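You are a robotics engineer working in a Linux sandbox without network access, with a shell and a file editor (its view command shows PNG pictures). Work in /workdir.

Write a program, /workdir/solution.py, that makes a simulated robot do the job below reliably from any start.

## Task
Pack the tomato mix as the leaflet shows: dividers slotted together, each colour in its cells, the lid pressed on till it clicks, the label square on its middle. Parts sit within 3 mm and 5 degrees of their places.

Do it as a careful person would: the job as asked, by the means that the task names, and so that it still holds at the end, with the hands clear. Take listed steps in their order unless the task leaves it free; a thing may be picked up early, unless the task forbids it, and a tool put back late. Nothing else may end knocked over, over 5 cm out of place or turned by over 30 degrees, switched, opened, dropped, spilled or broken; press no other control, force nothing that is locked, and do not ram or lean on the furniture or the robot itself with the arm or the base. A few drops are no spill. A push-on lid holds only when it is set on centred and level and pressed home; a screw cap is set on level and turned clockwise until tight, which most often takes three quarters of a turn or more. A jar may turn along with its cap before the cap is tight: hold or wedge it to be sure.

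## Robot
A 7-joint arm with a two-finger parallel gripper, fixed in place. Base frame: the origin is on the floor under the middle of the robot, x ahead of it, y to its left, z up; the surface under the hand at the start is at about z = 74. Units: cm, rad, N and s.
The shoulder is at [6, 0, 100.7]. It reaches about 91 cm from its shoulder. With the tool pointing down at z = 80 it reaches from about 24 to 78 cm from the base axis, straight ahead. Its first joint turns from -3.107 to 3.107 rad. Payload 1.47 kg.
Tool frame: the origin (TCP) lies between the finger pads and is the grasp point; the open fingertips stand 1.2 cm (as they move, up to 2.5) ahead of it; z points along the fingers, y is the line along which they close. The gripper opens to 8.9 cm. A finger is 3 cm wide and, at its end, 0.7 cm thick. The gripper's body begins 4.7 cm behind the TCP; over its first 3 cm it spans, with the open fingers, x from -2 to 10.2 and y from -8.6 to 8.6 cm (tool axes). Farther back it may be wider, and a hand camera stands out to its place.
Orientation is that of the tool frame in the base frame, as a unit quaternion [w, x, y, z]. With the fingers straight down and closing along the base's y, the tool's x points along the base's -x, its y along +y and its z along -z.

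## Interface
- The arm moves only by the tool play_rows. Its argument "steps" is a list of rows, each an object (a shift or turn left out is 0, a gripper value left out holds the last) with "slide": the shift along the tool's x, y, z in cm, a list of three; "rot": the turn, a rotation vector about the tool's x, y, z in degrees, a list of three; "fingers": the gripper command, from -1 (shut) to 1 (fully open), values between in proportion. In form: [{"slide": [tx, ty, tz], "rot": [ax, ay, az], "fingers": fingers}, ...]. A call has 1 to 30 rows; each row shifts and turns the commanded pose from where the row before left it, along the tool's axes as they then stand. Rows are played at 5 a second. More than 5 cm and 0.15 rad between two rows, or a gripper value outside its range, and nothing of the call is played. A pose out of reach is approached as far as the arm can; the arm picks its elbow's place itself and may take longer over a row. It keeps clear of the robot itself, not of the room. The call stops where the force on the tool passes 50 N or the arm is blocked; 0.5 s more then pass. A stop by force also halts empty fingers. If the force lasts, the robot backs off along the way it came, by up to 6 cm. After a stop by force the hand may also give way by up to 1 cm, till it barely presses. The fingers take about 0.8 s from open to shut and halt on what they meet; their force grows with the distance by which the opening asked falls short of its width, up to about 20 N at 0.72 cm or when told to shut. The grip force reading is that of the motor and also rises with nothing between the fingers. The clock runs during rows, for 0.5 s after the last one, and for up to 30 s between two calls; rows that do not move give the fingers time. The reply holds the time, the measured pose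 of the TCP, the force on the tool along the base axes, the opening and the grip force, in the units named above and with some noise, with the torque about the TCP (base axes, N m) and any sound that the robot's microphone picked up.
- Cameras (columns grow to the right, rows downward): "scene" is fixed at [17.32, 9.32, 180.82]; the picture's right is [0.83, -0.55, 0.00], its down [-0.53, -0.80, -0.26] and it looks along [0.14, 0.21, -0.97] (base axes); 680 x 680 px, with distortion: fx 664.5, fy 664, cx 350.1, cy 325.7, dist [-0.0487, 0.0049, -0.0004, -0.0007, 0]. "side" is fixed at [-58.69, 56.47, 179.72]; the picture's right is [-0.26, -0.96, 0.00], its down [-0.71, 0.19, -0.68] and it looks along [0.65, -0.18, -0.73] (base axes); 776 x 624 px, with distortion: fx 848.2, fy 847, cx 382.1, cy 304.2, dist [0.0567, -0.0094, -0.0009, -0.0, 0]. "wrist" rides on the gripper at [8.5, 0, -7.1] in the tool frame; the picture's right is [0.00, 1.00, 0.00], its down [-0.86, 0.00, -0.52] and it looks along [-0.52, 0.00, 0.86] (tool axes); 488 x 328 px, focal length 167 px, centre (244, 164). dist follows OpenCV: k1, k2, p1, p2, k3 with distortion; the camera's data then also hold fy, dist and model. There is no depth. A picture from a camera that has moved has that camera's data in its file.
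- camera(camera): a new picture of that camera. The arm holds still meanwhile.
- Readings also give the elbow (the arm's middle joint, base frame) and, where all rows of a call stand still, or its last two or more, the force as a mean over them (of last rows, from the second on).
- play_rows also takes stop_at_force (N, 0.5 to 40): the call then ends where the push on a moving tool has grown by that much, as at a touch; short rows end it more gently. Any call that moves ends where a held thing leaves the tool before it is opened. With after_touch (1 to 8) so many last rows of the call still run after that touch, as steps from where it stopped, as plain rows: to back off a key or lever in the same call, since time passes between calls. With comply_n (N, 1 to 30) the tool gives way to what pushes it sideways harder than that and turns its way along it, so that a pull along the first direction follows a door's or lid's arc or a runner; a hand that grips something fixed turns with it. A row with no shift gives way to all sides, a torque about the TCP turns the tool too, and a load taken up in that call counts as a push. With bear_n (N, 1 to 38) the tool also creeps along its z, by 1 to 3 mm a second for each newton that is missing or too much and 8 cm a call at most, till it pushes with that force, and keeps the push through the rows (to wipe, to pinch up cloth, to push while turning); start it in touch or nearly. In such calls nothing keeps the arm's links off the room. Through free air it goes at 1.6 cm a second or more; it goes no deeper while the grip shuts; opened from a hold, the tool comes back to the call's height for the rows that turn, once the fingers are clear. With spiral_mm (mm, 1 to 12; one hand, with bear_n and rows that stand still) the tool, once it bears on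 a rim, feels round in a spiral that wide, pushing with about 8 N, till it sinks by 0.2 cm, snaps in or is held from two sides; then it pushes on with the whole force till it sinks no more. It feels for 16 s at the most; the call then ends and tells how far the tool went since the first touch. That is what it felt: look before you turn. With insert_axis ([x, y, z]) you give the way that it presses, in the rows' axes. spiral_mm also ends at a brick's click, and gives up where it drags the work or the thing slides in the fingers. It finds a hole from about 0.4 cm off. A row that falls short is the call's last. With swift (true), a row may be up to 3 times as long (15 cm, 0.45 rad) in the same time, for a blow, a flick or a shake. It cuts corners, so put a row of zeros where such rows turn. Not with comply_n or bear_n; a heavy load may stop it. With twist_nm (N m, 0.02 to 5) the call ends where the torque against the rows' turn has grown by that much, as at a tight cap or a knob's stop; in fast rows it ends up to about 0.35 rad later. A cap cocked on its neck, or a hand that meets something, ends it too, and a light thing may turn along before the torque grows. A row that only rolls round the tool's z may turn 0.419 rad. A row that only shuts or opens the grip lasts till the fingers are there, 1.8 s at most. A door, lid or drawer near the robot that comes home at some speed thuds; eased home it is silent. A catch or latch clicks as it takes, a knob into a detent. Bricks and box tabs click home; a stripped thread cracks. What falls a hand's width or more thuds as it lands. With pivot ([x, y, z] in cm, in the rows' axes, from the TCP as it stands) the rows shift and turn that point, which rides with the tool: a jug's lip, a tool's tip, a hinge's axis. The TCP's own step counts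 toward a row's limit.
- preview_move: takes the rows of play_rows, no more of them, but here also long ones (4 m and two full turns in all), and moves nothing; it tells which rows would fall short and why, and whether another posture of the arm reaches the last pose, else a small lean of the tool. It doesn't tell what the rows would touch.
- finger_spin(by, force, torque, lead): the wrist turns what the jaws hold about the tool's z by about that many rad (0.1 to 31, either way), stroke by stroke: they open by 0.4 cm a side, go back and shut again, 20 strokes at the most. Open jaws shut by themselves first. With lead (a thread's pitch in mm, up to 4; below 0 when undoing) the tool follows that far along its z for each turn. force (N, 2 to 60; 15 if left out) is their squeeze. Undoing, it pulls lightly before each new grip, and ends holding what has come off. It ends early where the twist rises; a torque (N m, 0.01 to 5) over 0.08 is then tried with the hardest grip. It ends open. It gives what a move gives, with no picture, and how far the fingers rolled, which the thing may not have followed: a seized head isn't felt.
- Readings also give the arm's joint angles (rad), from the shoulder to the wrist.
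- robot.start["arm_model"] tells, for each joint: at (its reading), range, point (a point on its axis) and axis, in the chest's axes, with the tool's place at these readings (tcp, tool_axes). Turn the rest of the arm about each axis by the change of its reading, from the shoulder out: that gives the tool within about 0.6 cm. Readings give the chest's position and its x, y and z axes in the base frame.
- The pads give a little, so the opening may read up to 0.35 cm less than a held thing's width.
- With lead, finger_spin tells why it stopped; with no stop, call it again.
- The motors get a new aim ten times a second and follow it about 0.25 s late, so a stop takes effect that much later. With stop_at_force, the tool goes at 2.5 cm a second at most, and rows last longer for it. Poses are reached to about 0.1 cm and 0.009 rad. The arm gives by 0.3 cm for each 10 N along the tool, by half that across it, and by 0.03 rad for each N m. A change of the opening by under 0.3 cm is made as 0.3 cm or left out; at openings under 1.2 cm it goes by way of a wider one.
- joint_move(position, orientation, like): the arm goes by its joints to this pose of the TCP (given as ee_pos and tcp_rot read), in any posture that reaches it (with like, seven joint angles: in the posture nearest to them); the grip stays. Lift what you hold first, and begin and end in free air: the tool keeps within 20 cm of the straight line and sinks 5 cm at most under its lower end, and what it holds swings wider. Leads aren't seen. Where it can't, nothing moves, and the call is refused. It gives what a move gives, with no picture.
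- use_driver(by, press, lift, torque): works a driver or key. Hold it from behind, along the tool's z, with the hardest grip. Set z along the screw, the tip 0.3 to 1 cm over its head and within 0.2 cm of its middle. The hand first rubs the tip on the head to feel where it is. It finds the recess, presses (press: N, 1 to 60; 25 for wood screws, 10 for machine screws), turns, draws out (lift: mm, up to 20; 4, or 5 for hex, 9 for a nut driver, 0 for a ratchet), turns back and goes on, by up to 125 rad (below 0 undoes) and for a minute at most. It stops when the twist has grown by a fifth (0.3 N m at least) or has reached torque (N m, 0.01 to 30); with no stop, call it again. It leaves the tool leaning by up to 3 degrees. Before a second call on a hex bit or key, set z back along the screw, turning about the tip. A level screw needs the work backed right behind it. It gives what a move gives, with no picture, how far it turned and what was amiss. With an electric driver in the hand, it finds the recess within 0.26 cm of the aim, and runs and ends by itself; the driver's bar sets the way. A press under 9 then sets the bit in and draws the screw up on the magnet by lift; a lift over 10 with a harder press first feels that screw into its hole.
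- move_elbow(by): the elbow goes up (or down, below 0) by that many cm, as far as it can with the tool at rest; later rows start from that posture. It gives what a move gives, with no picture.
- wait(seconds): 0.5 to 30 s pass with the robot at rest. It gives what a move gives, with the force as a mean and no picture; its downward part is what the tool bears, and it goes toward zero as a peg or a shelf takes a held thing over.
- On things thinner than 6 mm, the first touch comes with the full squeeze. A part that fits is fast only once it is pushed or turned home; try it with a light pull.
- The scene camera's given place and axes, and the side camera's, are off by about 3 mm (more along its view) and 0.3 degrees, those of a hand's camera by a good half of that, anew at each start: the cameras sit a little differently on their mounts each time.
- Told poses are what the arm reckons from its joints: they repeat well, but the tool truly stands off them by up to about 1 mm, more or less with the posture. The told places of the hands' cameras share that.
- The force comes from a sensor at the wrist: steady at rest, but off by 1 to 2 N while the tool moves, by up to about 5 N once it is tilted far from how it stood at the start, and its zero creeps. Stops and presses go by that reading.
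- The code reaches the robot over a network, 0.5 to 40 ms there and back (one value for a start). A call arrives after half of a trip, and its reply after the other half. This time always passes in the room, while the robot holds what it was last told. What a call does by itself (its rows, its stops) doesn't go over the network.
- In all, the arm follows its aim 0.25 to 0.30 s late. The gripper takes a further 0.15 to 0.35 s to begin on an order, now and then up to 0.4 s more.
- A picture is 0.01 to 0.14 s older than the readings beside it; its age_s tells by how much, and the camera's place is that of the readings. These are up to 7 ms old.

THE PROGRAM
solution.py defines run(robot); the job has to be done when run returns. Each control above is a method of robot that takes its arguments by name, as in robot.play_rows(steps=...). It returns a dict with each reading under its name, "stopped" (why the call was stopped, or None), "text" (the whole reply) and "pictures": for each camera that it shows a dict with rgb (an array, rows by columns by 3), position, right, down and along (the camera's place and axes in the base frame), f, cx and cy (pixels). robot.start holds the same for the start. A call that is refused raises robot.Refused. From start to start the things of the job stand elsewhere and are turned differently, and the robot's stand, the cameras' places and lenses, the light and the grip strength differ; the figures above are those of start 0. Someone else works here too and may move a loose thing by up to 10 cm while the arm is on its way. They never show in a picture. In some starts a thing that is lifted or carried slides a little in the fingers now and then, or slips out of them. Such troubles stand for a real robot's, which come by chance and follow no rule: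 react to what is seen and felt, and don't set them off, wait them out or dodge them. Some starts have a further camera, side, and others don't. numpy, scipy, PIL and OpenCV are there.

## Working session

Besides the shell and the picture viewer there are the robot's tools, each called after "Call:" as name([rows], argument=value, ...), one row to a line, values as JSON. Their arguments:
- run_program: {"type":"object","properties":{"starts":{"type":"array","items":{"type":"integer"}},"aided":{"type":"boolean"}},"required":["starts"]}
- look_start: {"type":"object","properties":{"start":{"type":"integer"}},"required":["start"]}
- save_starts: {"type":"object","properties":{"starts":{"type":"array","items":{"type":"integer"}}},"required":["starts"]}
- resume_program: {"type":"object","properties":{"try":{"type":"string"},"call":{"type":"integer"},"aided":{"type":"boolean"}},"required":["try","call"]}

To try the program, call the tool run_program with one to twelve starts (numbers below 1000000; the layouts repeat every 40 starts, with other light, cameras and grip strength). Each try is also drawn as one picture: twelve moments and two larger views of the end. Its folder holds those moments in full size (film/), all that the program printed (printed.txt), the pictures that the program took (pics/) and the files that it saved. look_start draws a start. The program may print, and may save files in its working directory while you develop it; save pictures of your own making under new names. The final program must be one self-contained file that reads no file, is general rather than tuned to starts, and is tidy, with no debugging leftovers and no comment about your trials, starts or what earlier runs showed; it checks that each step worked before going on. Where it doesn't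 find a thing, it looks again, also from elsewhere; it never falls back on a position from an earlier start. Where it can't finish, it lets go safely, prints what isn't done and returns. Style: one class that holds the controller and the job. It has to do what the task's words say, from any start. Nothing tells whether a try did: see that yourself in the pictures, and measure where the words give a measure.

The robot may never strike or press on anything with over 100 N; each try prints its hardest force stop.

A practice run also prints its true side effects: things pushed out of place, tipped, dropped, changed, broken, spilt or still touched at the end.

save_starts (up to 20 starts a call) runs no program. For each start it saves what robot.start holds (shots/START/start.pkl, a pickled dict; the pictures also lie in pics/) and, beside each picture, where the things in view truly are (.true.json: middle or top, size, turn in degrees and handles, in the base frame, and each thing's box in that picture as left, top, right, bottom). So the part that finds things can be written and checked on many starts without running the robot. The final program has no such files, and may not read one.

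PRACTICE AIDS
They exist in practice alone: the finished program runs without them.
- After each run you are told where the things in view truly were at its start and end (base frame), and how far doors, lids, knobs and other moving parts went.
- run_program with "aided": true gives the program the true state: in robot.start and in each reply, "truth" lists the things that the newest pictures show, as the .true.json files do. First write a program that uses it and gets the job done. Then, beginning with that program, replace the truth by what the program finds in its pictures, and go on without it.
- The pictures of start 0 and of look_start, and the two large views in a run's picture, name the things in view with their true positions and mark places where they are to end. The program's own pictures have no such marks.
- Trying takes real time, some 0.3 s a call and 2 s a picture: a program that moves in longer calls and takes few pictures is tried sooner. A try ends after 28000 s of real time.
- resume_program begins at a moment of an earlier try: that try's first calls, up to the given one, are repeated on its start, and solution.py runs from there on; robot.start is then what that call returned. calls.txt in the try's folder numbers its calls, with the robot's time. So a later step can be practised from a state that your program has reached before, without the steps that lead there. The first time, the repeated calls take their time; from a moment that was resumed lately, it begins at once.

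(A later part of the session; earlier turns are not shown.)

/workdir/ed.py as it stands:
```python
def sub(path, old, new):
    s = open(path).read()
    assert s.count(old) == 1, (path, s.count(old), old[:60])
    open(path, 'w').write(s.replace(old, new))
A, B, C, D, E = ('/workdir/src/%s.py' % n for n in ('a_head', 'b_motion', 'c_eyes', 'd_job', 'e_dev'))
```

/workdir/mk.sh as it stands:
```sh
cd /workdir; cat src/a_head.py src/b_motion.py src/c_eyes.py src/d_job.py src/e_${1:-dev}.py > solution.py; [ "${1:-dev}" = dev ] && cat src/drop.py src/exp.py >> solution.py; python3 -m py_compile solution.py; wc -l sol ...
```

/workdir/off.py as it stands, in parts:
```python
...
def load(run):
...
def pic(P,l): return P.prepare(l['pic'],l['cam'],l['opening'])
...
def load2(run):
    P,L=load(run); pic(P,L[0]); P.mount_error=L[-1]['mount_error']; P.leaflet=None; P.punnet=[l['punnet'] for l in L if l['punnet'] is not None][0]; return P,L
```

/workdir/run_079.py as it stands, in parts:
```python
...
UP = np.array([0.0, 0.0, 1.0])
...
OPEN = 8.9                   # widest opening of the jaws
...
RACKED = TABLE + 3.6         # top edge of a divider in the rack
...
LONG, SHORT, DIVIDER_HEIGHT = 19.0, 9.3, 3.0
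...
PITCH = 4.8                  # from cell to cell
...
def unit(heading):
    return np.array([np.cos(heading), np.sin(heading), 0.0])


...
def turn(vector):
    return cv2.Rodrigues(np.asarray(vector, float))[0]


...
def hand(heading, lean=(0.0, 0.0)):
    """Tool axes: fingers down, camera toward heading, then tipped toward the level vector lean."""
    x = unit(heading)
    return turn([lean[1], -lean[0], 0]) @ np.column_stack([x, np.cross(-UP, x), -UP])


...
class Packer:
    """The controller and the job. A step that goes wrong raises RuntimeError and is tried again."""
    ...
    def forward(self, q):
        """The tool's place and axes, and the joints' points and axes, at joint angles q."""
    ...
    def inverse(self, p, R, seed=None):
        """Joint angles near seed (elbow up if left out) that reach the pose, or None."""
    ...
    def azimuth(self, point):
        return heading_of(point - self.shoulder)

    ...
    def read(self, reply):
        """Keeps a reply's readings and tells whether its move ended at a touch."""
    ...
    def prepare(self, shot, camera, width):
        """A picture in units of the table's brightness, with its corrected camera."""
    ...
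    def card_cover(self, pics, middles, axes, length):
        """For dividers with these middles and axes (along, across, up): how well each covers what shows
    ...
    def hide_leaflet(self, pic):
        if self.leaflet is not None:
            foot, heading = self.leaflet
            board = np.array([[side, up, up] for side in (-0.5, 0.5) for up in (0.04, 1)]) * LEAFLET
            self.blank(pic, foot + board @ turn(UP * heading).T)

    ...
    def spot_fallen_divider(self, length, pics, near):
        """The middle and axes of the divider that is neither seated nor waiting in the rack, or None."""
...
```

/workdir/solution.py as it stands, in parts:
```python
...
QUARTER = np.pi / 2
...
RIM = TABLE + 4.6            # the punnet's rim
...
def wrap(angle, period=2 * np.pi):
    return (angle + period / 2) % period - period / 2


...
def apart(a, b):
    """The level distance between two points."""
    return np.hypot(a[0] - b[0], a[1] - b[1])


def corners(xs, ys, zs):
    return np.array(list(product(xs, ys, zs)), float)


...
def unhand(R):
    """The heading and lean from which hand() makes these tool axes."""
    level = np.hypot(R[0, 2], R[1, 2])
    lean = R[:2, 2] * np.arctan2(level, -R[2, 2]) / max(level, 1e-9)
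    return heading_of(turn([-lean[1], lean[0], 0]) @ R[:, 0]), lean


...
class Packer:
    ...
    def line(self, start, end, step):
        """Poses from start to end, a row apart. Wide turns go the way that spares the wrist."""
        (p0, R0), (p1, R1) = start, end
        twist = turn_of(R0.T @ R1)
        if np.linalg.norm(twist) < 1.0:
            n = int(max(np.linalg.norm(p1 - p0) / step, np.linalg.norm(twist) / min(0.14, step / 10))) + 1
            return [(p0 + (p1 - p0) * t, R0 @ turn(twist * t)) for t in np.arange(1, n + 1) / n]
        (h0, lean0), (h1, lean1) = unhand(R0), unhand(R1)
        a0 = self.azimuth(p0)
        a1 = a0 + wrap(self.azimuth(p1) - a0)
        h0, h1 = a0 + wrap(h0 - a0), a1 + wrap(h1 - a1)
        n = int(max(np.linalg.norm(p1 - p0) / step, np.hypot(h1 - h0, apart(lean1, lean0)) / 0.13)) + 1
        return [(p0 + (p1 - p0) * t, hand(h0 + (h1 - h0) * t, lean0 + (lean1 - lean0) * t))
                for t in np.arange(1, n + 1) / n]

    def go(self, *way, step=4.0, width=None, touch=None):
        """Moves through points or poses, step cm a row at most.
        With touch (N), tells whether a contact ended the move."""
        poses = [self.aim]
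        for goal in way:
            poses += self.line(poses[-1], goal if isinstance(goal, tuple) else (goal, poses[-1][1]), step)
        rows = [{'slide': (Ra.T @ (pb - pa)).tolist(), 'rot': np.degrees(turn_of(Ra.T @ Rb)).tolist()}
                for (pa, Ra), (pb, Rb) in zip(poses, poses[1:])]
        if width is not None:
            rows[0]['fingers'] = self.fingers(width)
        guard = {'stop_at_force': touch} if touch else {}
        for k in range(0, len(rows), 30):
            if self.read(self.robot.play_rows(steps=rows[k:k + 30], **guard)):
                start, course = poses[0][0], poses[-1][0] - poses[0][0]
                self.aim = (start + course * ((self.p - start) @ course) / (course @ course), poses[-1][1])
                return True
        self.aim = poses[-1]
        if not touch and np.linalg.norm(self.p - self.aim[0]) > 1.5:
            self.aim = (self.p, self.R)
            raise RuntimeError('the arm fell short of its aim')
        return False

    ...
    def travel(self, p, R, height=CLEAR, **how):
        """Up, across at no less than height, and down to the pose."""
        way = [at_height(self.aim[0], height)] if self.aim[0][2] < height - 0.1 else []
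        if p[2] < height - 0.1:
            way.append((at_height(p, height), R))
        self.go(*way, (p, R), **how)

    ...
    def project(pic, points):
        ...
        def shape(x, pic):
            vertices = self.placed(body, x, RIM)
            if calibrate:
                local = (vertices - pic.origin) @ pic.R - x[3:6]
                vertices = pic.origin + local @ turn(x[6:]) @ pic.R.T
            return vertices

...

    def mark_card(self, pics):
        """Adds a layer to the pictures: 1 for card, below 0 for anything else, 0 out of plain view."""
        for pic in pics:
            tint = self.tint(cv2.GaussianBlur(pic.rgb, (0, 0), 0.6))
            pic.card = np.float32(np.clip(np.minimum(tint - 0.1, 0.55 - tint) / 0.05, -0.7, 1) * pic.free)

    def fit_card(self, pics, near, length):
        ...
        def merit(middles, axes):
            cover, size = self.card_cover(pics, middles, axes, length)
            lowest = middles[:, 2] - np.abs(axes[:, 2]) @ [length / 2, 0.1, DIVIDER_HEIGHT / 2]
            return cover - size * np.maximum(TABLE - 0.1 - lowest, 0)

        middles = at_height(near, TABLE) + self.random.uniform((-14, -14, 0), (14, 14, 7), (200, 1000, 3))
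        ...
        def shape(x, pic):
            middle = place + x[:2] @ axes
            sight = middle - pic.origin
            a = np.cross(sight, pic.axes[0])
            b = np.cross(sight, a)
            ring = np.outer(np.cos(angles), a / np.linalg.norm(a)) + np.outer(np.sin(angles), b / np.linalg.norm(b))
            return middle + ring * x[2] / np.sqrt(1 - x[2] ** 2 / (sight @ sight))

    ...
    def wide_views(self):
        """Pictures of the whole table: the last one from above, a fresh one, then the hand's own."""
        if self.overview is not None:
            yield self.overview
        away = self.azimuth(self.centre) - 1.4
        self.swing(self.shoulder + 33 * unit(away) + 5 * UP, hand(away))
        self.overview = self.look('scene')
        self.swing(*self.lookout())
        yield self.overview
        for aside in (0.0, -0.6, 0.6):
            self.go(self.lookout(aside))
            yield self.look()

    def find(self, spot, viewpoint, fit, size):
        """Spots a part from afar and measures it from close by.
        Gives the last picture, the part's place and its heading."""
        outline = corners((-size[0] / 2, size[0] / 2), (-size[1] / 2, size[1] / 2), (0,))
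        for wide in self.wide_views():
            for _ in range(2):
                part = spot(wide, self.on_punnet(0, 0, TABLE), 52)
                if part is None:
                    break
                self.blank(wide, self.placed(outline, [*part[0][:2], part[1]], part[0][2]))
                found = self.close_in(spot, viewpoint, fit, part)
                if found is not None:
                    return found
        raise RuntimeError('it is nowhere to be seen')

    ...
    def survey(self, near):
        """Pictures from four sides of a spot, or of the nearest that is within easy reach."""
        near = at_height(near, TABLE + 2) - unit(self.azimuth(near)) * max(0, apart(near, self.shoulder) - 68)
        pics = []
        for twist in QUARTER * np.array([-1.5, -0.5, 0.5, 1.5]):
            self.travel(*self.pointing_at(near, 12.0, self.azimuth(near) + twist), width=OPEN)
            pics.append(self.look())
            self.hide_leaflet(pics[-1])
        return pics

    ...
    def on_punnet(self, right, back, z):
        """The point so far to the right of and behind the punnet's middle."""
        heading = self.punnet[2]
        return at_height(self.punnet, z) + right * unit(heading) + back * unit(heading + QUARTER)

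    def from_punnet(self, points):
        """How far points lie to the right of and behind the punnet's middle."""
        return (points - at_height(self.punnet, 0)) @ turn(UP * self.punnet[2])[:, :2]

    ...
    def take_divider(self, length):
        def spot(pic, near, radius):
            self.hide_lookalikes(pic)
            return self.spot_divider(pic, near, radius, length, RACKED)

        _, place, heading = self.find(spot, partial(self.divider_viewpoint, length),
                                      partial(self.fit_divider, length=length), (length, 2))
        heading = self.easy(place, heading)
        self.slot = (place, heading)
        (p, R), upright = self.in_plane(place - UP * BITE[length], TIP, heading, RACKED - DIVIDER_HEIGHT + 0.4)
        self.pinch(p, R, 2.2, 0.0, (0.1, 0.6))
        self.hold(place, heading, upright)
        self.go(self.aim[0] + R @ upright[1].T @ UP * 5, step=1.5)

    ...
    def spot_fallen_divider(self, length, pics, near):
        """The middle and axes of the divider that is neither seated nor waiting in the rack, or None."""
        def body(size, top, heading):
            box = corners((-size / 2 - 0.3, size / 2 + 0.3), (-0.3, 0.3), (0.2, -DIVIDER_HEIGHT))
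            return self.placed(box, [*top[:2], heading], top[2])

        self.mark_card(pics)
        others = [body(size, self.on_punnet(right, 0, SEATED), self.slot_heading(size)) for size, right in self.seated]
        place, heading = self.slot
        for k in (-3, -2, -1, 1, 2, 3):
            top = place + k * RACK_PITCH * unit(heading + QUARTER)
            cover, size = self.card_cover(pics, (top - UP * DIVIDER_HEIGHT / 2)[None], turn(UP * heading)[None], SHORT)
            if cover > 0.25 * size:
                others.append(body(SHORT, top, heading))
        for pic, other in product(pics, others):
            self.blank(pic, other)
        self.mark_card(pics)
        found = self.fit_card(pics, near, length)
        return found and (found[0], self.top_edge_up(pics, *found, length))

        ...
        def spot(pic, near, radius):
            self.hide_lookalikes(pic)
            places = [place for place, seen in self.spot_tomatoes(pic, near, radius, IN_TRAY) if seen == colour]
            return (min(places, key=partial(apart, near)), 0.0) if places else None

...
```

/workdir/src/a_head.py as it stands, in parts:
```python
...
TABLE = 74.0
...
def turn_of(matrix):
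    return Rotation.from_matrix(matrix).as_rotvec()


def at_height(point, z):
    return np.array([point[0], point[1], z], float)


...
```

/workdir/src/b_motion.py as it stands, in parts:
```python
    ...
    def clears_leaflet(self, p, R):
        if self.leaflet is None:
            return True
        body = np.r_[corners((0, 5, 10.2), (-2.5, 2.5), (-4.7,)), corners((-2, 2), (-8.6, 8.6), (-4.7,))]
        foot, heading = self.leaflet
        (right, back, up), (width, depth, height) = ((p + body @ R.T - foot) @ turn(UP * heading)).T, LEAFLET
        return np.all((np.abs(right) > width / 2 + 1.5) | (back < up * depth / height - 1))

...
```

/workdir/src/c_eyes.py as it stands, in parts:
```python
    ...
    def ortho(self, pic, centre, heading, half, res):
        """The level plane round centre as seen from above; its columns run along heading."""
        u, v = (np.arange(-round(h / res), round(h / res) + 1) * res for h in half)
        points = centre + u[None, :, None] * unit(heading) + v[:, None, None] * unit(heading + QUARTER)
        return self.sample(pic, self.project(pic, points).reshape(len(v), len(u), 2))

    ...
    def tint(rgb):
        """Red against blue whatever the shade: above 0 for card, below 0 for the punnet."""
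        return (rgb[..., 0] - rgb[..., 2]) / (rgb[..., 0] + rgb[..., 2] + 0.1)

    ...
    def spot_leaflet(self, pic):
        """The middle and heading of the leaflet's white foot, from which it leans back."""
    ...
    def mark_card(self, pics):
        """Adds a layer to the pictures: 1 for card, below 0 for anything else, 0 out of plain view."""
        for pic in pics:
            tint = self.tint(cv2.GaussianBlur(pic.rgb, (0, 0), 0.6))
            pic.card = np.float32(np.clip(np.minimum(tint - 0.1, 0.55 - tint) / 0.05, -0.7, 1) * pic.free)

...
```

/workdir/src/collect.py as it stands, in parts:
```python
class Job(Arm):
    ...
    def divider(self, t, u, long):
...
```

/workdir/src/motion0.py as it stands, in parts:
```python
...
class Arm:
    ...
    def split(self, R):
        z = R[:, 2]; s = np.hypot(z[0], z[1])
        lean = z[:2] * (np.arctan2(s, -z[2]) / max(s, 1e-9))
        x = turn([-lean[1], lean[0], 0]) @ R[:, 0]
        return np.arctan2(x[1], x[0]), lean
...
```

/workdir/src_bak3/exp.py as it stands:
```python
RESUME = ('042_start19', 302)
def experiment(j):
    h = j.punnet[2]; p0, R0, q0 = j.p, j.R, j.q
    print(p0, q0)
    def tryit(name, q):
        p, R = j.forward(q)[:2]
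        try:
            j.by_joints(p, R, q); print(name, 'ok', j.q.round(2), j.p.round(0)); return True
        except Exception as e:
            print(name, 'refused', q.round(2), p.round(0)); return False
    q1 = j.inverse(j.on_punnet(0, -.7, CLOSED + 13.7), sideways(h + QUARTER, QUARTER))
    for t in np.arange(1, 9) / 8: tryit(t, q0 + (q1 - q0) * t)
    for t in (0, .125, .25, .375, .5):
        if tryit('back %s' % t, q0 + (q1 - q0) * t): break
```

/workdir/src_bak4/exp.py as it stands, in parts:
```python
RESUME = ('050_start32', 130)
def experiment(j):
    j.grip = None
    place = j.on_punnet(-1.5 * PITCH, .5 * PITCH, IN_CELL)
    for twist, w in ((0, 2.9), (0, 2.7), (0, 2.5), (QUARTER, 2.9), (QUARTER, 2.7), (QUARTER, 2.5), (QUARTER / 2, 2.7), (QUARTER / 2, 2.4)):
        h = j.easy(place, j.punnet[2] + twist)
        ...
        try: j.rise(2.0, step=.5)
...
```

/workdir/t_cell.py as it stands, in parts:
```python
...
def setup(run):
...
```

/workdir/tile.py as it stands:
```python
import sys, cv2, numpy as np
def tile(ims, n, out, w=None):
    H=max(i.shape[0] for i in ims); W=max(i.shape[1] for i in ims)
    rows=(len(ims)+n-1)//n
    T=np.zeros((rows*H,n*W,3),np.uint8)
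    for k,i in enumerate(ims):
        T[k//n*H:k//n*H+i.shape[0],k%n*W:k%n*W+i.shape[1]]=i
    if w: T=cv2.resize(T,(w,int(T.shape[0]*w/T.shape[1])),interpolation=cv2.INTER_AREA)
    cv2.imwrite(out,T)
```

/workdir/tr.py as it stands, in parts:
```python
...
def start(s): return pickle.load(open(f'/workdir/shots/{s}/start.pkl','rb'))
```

View /workdir/v/f139.png

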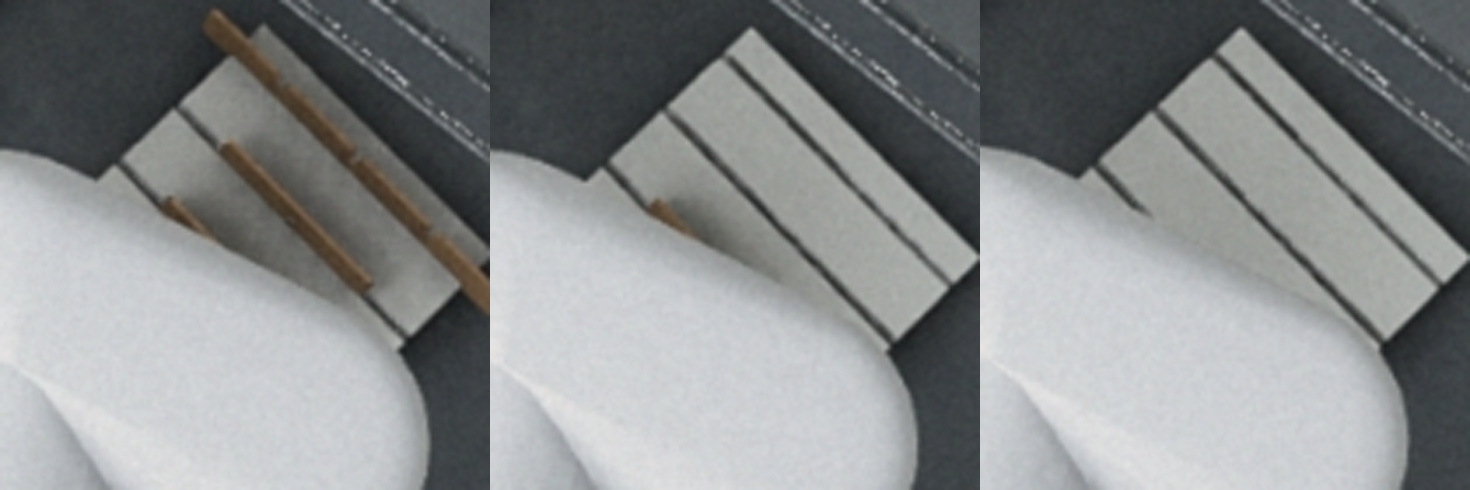

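```bash
cd /workdir && ls shots | wc -l; cat t_card.py | head -30; cat > t139b.py <<'E'
from t_cell import *
P,S,F=setup('079_start139'); P.leaflet=(np.array([64.14,-4.71,74.]),-1.677)
P.slot=(np.array([38,-27.3,RACKED]),np.radians(-95)); P.seated=[(LONG,0),(SHORT,-PITCH),(SHORT,0)]
i=[k for k,f in enumerate(F) if '179_' in f][0]
for k in range(i,i+20,4):
    pics=[P.prepare(s,'wrist',OPEN) for s in S[k:k+4]]
    near=np.mean([p.p+12*p.R[:,2] for p in pics],0)
    for p in pics: P.hide_leaflet(p)
    f=P.spot_fallen_divider(SHORT,pics,near)
    print(F[k][-14:-11],near,None if f is None else (f[0],f[1][2],[float(a[0]/b[0]) for a,b in [P.card_cover(pics,f[0][None],f[1][None],SHORT)]]))
E
python3 t139b.py; cat > t_park.py <<'E'
import glob,pickle,json,numpy as np
exec(open('run_079.py').read())
np.set_printoptions(precision=1,suppress=True,linewidth=170)
out=[]
for d in sorted(glob.glob('shots/*'),key=lambda s:int(s[6:])):
    st=pickle.load(open(d+'/start.pkl','rb')); P=Packer(SimpleNamespace(start=st))
    eye=np.array(st['pictures']['scene']['position']); out.append(np.r_[int(d[6:]),eye,P.centre[:2],np.degrees(P.azimuth(P.centre))])
out=np.array(out); print(out.min(0),out.max(0))
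E
python3 t_park.py; for d in runs/079* runs/074* runs/069*; do python3 -c "
import json,sys,numpy as np
j=json.load(open('$d/pics/000_scene.json')); e,a=np.array(j['position']),np.array(j['along']); c=e+a*(74-e[2])/a[2]
print('$d'[-3:],e.round(0),c[:2].round(0),round(np.degrees(np.arctan2(c[1],c[0]-6))),end=' | ')"; done
```

```text
46
from off import *
for d in sorted(glob.glob('runs/048*')+glob.glob('runs/057*')+glob.glob('runs/06[0-9]*')):
  try: P,L=load2(d[5:])
  except Exception: continue
  S=[l for l in L if l['tag']=='survey' and 'div' in l['step']]; last=None
  for k in range(0,len(S)-3,4):
    l=S[k+3]; P.punnet=l['punnet']; P.slot=l.get('slot'); P.seated=l.get('seated',[])
    c=[t for m in S[k:k+4] for t in m['truth'] if t['name'] in('long divider','short divider') and t['tilt']>70 and t['centre'][2]<75.3]
    if not c: continue
    t=c[-1]; c=np.array(t['centre'])
    if last is not None and apart(c,last)<.6: continue
    last=c; length=LONG if 'long' in t['name'] else SHORT
    pics=[pic(P,m) for m in S[k:k+4]]; P.leaflet=P.spot_leaflet(pic(P,L[1]))
    for p in pics: P.hide_leaflet(p)
    P.mark_card(pics); f=P.fit_card(pics,c,length)
    print(d[5:],length,P.from_punnet(c).round(1),c[2],t['tilt'],f and ((f[0]-c).round(2),np.degrees(np.arcsin(f[1][2,[0,2]])).round(0)))
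[  0.   -4.8 -30.1 174.8  23.7 -33.7 -37.9] [121.   70.1  47.1 222.6  60.7  46.8  66.9]
128 [ 45.  -3. 177.] [45. 31.] 38 | 129 [  1.  34. 178.] [24. 37.] 64 | 130 [ 10.  28. 183.] [31. 28.] 48 | 131 [ 17.   8. 216.] [28. 37.] 59 | 132 [  0.  39. 175.] [35. 37.] 52 | 133 [ 12.  33. 209.] [47.  9.] 12 | 134 [ 31.  -0. 212.] [48. 38.] 42 | 135 [ 33.   1. 176.] [26. 36.] 61 | 136 [ 66.  -0. 186.] [40. -2.] -3 | 137 [ 54.  38. 221.] [49. 37.] 41 | 138 [ 32.  26. 182.] [40. 36.] 47 | 139 [  2. -24. 209.] [38.  9.] 16 | 112 [ 47.   2. 177.] [53. 31.] 33 | 113 [  6. -23. 211.] [43.  1.] 2 | 114 [ 56.  17. 186.] [45. 29.] 37 | 115 [ 42.   8. 181.] [35. 26.] 42 | 116 [ 18.  16. 185.] [33. 33.] 50 | 117 [ 25.  18. 179.] [ 44. -13.] -19 | 118 [ 12.  38. 181.] [28. 47.] 65 | 119 [ 29.   6. 185.] [39. 26.] 38 | 120 [ 17.   6. 180.] [34. 33.] 50 | 121 [ 37.  16. 184.] [37. 32.] 46 | 122 [ 30.  21. 181.] [46.  5.] 8 | 123 [ 26. -23. 178.] [ 44. -11.] -17 | 100 [ 22.  57. 185.] [30. 41.] 60 | 101 [ 25.   6. 185.] [39.  3.] 6 | 102 [ 41.  13. 178.] [29. 38.] 59 | 103 [ 25.   6. 176.] [47. 36.] 42 | 104 [ 37.  37. 179.] [32. 28.] 46 | 105 [ 23.  39. 180.] [39. 41.] 51 | 106 [ 15.  19. 217.] [43. 42.] 49 | 107 [ 32.  56. 184.] [26. 38.] 63 | 108 [ 21.  -4. 181.] [41. 29.] 39 | 109 [ 21. -19. 180.] [43. -6.] -9 | 110 [ 16.  -8. 179.] [39.  8.] 13 | 111 [ 31. -29. 188.] [ 49. -41.] -44 | Traceback (most recent call last):
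  File "/workdir/t139b.py", line 9, in <module>
    f=P.spot_fallen_divider(SHORT,pics,near)
  File "<string>", line 1121, in spot_fallen_divider
  File "<string>", line 1058, in slot_heading
  File "<string>", line 182, in easy
  File "<string>", line 178, in azimuth
AttributeError: 'Packer' object has no attribute 'shoulder'
```

```bash
cd /workdir && sed -i 's/^P.slot=/P.shoulder=np.array([6,0,100.7]); P.slot=/' t139b.py && python3 t139b.py; cat > t_park.py <<'E'
import glob,pickle,json,numpy as np
exec(open('run_079.py').read())
np.set_printoptions(precision=1,suppress=True,linewidth=170)
rng=np.random.default_rng(0); L=[]; cams=[]
for d in sorted(glob.glob('shots/*'),key=lambda s:int(s[6:])):
    st=pickle.load(open(d+'/start.pkl','rb')); P=Packer(SimpleNamespace(start=st)); T={}
    for f in glob.glob(d+'/pics/*.true.json'):
        j=json.load(open(f)); j=j if isinstance(j,list) else j.get('things',j)
        for t in j: T[(t['name'],tuple(np.round(t['centre'])))]=t
    pts=[]; names=[]
    for (n,_),t in T.items():
        c,h=np.array(t['centre']),np.radians(t['yaw']); half={'long divider':9.5,'short divider':4.6,'domed lid':10,'cell punnet':10,'cocktail tomato':0,'tomato label':3}.get(n)
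        if half is not None: pts+=[c+k*half*unit(h) for k in(-1,0,1)]; names+=[n]*3
    pun=[t for (n,_),t in T.items() if n=='cell punnet']
    if not pun: continue
    c,h=np.array(pun[0]['centre']),np.radians(pun[0]['yaw']); Rz=turn(UP*h)
    L.append((P,np.array(pts),names,c,h)); cams.append(((np.array(st['pictures']['scene']['position'])-c)@Rz,(P.centre-c)@Rz))
print(len(L),np.min(cams,0),np.max(cams,0))
def body(P,p,R):
    q=P.inverse(p,R); 
    if q is None: return None
    t,_,J,_=P.forward(q)
    return np.r_[np.linspace(J[0],J[1],3),np.linspace(J[1],J[3],8),np.linspace(J[3],J[5],8),np.linspace(J[5],t-R[:,2]*6,5),[t+R@[7,0,-7]]]
def hidden(B,eye,pts,r=7):
    d=pts-eye; d/=np.linalg.norm(d,axis=1)[:,None]; return (np.linalg.norm(np.cross((B-eye)[None],d[:,None]),axis=2).min(1)<r)
for back,rad,up in((1.4,33,5),(1.7,33,5),(2.0,33,5),(2.3,33,5),(2.0,28,0)):
    n=bad=0; who={}
    for P,pts,names,c,h in L:
        for k in rng.integers(len(cams),size=12):
            Rz=turn(UP*h); eye=c+Rz@cams[k][0]; cen=c+Rz@cams[k][1]; a=P.azimuth(cen)-back
            B=body(P,P.shoulder+rad*unit(a)+up*UP,hand(a))
            if B is None: who['noik']=who.get('noik',0)+1; continue
            H=hidden(B,eye,pts); n+=1; bad+=H.any()
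            for m in set(np.array(names)[H]): who[str(m)]=who.get(str(m),0)+1
    print(back,rad,n,bad,who)
E
python3 t_park.py
```

```text
179 [ 41.54 -12.49  76.1 ] None
193 [45.42  2.38 76.08] None
207 [ 37.68 -27.42  76.12] (array([ 31.68, -38.33,  85.27]), array([ 0.19, -0.67, -0.72]), [0.7916994124827157])
220 [ 32.24 -38.96  76.06] (array([ 24.35, -42.77,  84.91]), array([0.16, 0.8 , 0.58]), [0.812146986399452])
239 [ 28.24 -32.72  75.07] None
34 [[-36.7 -48.1  98.2]
 [ -9.8 -11.3  -2.6]] [[ 28.9  17.8 146. ]
 [  8.1   4.7  -2.6]]
1.4 33 408 3 {'short divider': 3}
1.7 33 408 0 {}
2.0 33 408 0 {}
2.3 33 408 3 {'cocktail tomato': 3}
2.0 28 408 0 {}
```

```bash
cd /workdir && cat > t139c.py <<'E'
from t_cell import *
P,S,F=setup('079_start139'); P.leaflet=(np.array([64.14,-4.71,74.]),-1.677)
i=[k for k,f in enumerate(F) if '207_' in f][0]; ims=[]
for k in (i,i+4):
    pics=[P.prepare(s,'wrist',OPEN) for s in S[k:k+4]]
    near=np.mean([p.p+12*p.R[:,2] for p in pics],0); P.mark_card(pics)
    views=[P.ortho(p,at_height(near,TABLE),0.,(24,24),.2) for p in pics]
    warm=np.sum([(P.tint(r)>.06)&s for r,s in views],0)/np.maximum(np.sum([s for r,s in views],0),1)
    row=[np.uint8(np.clip(r*70,0,255)*s[...,None]) for r,s in views]+[np.uint8(np.dstack([warm]*3)*255)]
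    ims.append(np.hstack(row))
    print([np.median(P.tint(r)[s&(P.tint(r)>.04)]).round(2) for r,s in views])
cv2.imwrite('v/f139.png',np.vstack(ims)[...,::-1])
E
python3 t139c.py
```

```text
[np.float32(0.21), np.float32(0.18), np.float32(0.17), np.float32(0.18)]
[np.float32(0.2), np.float32(0.2), np.float32(0.2), np.float32(0.2)]
```

View /workdir/v/f139.png

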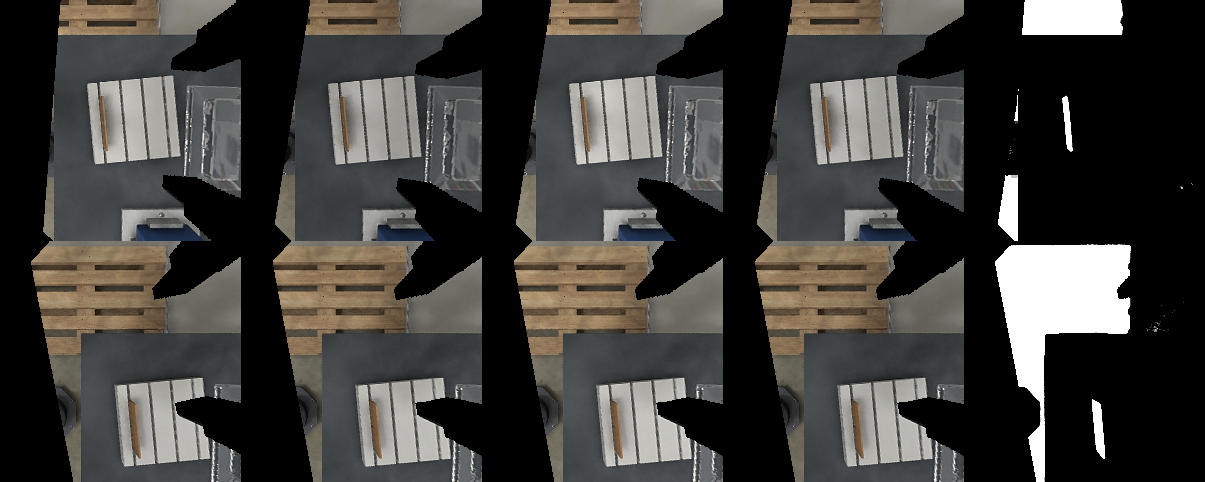

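```bash
cd /workdir && for n in 179 182 185 189 193 197 200 203 207 210 213 217 220 223 226 231; do python3 -c "
import json;j=json.load(open('runs/079_start139/pics/${n}_wrist.json'));print($n,j['position'],j['right'])"; done; python3 - <<'E'
import cv2,numpy as np
im=cv2.imread('/workdir/v/f139.png').astype(int); print(im.shape,[np.abs(im[:241,:241]-im[:241,241*k:241*k+241]).mean().round(1) for k in(1,2,3)])
E
```

```text
179 [33.89, -16.18, 95.26] [-0.4361, 0.8999, -0.0008]
182 [45.28, -20.11, 95.22] [-0.9015, -0.4327, 0.0054]
185 [49.24, -8.78, 95.16] [0.4322, -0.9018, -0.0002]
189 [37.89, -4.76, 95.14] [0.9025, 0.4305, -0.0017]
193 [39.89, -4.02, 95.1] [-0.7532, 0.6578, 0.0034]
197 [51.83, -3.23, 95.32] [-0.6664, -0.7455, 0.0068]
200 [51.09, 8.76, 95.1] [0.7523, -0.6589, -0.0008]
203 [39.05, 7.99, 95.13] [0.6609, 0.7504, 0.0021]
207 [29.26, -28.1, 95.29] [-0.0744, 0.9972, 0.0002]
210 [29.27, -28.73, 95.2] [-0.1581, 0.9875, -0.0034]
213 [29.27, -28.73, 95.19] [-0.1581, 0.9875, -0.0033]
217 [29.27, -28.73, 95.19] [-0.1581, 0.9875, -0.0033]
220 [23.95, -37.4, 95.18] [0.1926, 0.9813, 0.0011]
223 [23.91, -37.46, 95.18] [0.1837, 0.983, 0.0012]
226 [23.91, -37.46, 95.18] [0.1837, 0.983, 0.0011]
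231 [23.92, -37.46, 95.18] [0.1837, 0.983, 0.0011]
(482, 1205, 3) [np.float64(14.3), np.float64(10.5), np.float64(12.4)]
```

```bash
cd /workdir && cat > t_logs.py <<'E'
from off import *
np.set_printoptions(precision=2,suppress=True,linewidth=170)
rot=[];n=0;lay=set()
for d in sorted(glob.glob('runs/06[1-8]*')+glob.glob('runs/071*')+glob.glob('runs/078*')+glob.glob('runs/05[0-9]*')):
    try: P,L=load2(d[5:])
    except Exception: continue
    if len(L)<30: continue
    P.leaflet=P.spot_leaflet(pic(P,L[1])); lay.add(int(d.split('start')[1])%40)
    for l in L:
        e=np.linalg.norm(turn_of(l['R'].T@l['aim'][1])); rot.append(e)
        if e>.08: print('rot',d[5:],l['tag'],l['step'],l['call'],round(e,2))
        if l['tag']=='close_in':
            n+=1
            if not P.clears_leaflet(l['p'],l['R']): print('leaflet',d[5:],l['step'],l['call'],l['p'])
print(len(rot),np.percentile(rot,[50,99,99.9]),n,len(lay))
E
timeout 560 python3 t_logs.py
```

```text
leaflet 071_start84 short divider 3 94 [32.03 64.15 83.68]
3167 [0.   0.01 0.01] 675 37
```

```bash
cd /workdir && cp -r src src_bak7 && python3 - <<'E'
from ed import *
sub(B,'''        twist = turn_of(R0.T @ R1)
        if np.linalg.norm(twist) < 1.0:
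            n = int(max(np.linalg.norm(p1 - p0) / step, np.linalg.norm(twist) / min(0.14, step / 10))) + 1
            return [(p0 + (p1 - p0) * t, R0 @ turn(twist * t)) for t in np.arange(1, n + 1) / n]
        (h0, lean0), (h1, lean1) = unhand(R0), unhand(R1)
        a0 = self.azimuth(p0)
        a1 = a0 + wrap(self.azimuth(p1) - a0)
        h0, h1 = a0 + wrap(h0 - a0), a1 + wrap(h1 - a1)
''','''        (h0, lean0), (h1, lean1) = unhand(R0), unhand(R1)
        a0 = self.azimuth(p0)
        a1 = a0 + wrap(self.azimuth(p1) - a0)
        h0, h1 = a0 + wrap(h0 - a0), a1 + wrap(h1 - a1)
        twist = turn_of(R0.T @ R1)
        angle = np.linalg.norm(twist)
        if angle + abs(a1 - a0) < 0.6 or angle < 1.0 and abs(h1 - h0) < np.pi:
            n = int(max(np.linalg.norm(p1 - p0) / step, angle / min(0.14, step / 10))) + 1
            return [(p0 + (p1 - p0) * t, R0 @ turn(twist * t)) for t in np.arange(1, n + 1) / n]
''')
sub(B,'''        if not touch and np.linalg.norm(self.p - self.aim[0]) > 1.5:
''','''        short = np.linalg.norm(self.p - self.aim[0]) > 1.5 or np.linalg.norm(turn_of(self.R.T @ self.aim[1])) > 0.25
        if short and not touch:
''')
sub(C,'''    def mark_card(self, pics):''','''    def hide_floor(self, pics, near):
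        """The floor beyond the table's edge may have the colour of card, but over a wider stretch than a divider."""
        res, half, middle = 0.5, 30, at_height(near, TABLE)
        views = [self.ortho(pic, middle, 0.0, (half, half), res) for pic in pics]
        warm = np.uint8(np.all([(self.tint(rgb) > 0.06) | ~seen for rgb, seen in views], 0))
        floor = cv2.dilate(cv2.erode(warm, np.ones((13, 13))), np.ones((15, 15)))
        square = corners((-5, 5), (-5, 5), (0,))
        for pic in pics:
            warp = cv2.getPerspectiveTransform(np.float32((square[:, :2] + half) / res),
                                               np.float32(self.project(pic, middle + square)))
            pic.free[cv2.warpPerspective(floor, warp, pic.free.shape[::-1], flags=cv2.INTER_NEAREST) > 0] = 0

    def mark_card(self, pics):''')
sub(C,'''            return cover - size * np.maximum(TABLE - 0.1 - lowest, 0)
''','''            return cover - size * np.abs(lowest - np.clip(lowest, TABLE - 0.1, RIM + 1))
''')
sub(D,'''        self.mark_card(pics)
        others = [''','''        self.hide_floor(pics, near)
        self.mark_card(pics)
        others = [''')
sub(D,"away = self.azimuth(self.centre) - 1.4","away = self.azimuth(self.centre) - (1.4 if self.tries % 3 == 2 else 1.8)")
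sub(D,"for aside in (0.0, -0.6, 0.6):","for aside in (0.0, -0.45, -0.9, 0.6):")
sub(D,'''    def find(self, spot, viewpoint, fit, size):
        """Spots a part from afar and measures it from close by.
''','''    def find(self, spot, viewpoint, fit, size, region=None):
        """Spots a part from afar, within region (middle and radius) if given, and measures it from close by.
''')
sub(D,"part = spot(wide, self.on_punnet(0, 0, TABLE), 52)","part = spot(wide, *region or (self.on_punnet(0, 0, TABLE), 52))")
sub(D,'''                return None
            self.travel(*pose, width=OPEN)
''','''                return None
            if not self.clears_leaflet(*pose):
                return None
            self.travel(*pose, width=OPEN)
''')
sub(D,'''        _, place, heading = self.find(spot, partial(self.divider_viewpoint, length),
                                      partial(self.fit_divider, length=length), (length, 2))
''','''        rack = (self.slot[0], 26) if self.seated and not self.tries else None
        _, place, heading = self.find(spot, partial(self.divider_viewpoint, length),
                                      partial(self.fit_divider, length=length), (length, 2), rack)
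''')
sub(D,'''        pics = []
        for twist in QUARTER * np.array([-1.5, -0.5, 0.5, 1.5]):
''','''        pics, wound = [], wrap(unhand(self.aim[1])[0] - self.azimuth(self.aim[0]))
        for twist in np.copysign(QUARTER, wound) * np.array([1.5, 0.5, -0.5, -1.5]):
''')
E
sh mk.sh run; awk 'length>120' solution.py
cat > t_card2.py <<'E'
from off import *
np.set_printoptions(precision=2,suppress=True,linewidth=170)
n=0
for d in sorted(glob.glob('runs/04[5-9]*')+glob.glob('runs/05*')+glob.glob('runs/06[0-9]*')+glob.glob('runs/07[18]*')):
  try: P,L=load2(d[5:])
  except Exception: continue
  P.shoulder=np.array([6,0,100.7])
  S=[l for l in L if l['tag']=='survey' and 'div' in l['step']]
  if S: P.leaflet=P.spot_leaflet(pic(P,L[1]))
  for k in range(0,len(S)-3,4):
    l=S[k+3]; P.punnet=l['punnet']
    near=np.mean([m['p']+12*m['R'][:,2] for m in S[k:k+4]],0)
    pics=[pic(P,m) for m in S[k:k+4]]
    for p in pics: P.hide_leaflet(p)
    before=[p.free.copy() for p in pics]; P.hide_floor(pics,near); n+=1
    for t in {tuple(t['centre']):t for m in S[k:k+4] for t in m['truth'] if t['name'] in('long divider','short divider')}.values():
        c=np.array(t['centre']); 
        if apart(c,near)>16: continue
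        uv=[P.project(p,c)[0] for p in pics]
        lost=[bool(b[int(u[1]),int(u[0])] and not p.free[int(u[1]),int(u[0])]) for p,b,u in zip(pics,before,uv) if 0<=u[0]<488 and 0<=u[1]<328]
        if any(lost): print(d[5:],k,t['name'],P.from_punnet(c),c[2],t['tilt'],lost)
print(n,'surveys')
E
timeout 550 python3 t_card2.py; python3 t139b.py
```

```text
1662 solution.py
87 surveys
179 [ 41.54 -12.49  76.1 ] (array([ 33.72, -27.03,  76.63]), array([0.01, 0.06, 1.  ]), [0.6331461385067984])
193 [45.42  2.38 76.08] None
207 [ 37.68 -27.42  76.12] None
220 [ 32.24 -38.96  76.06] None
239 [ 28.24 -32.72  75.07] (array([ 18.83, -44.8 ,  80.32]), array([0.26, 0.38, 0.89]), [0.49493367717751235])
```

```bash
cd /workdir && echo 'RESUME = ("", 0)' > src/exp.py; sh mk.sh
```

```text
1825 solution.py
```

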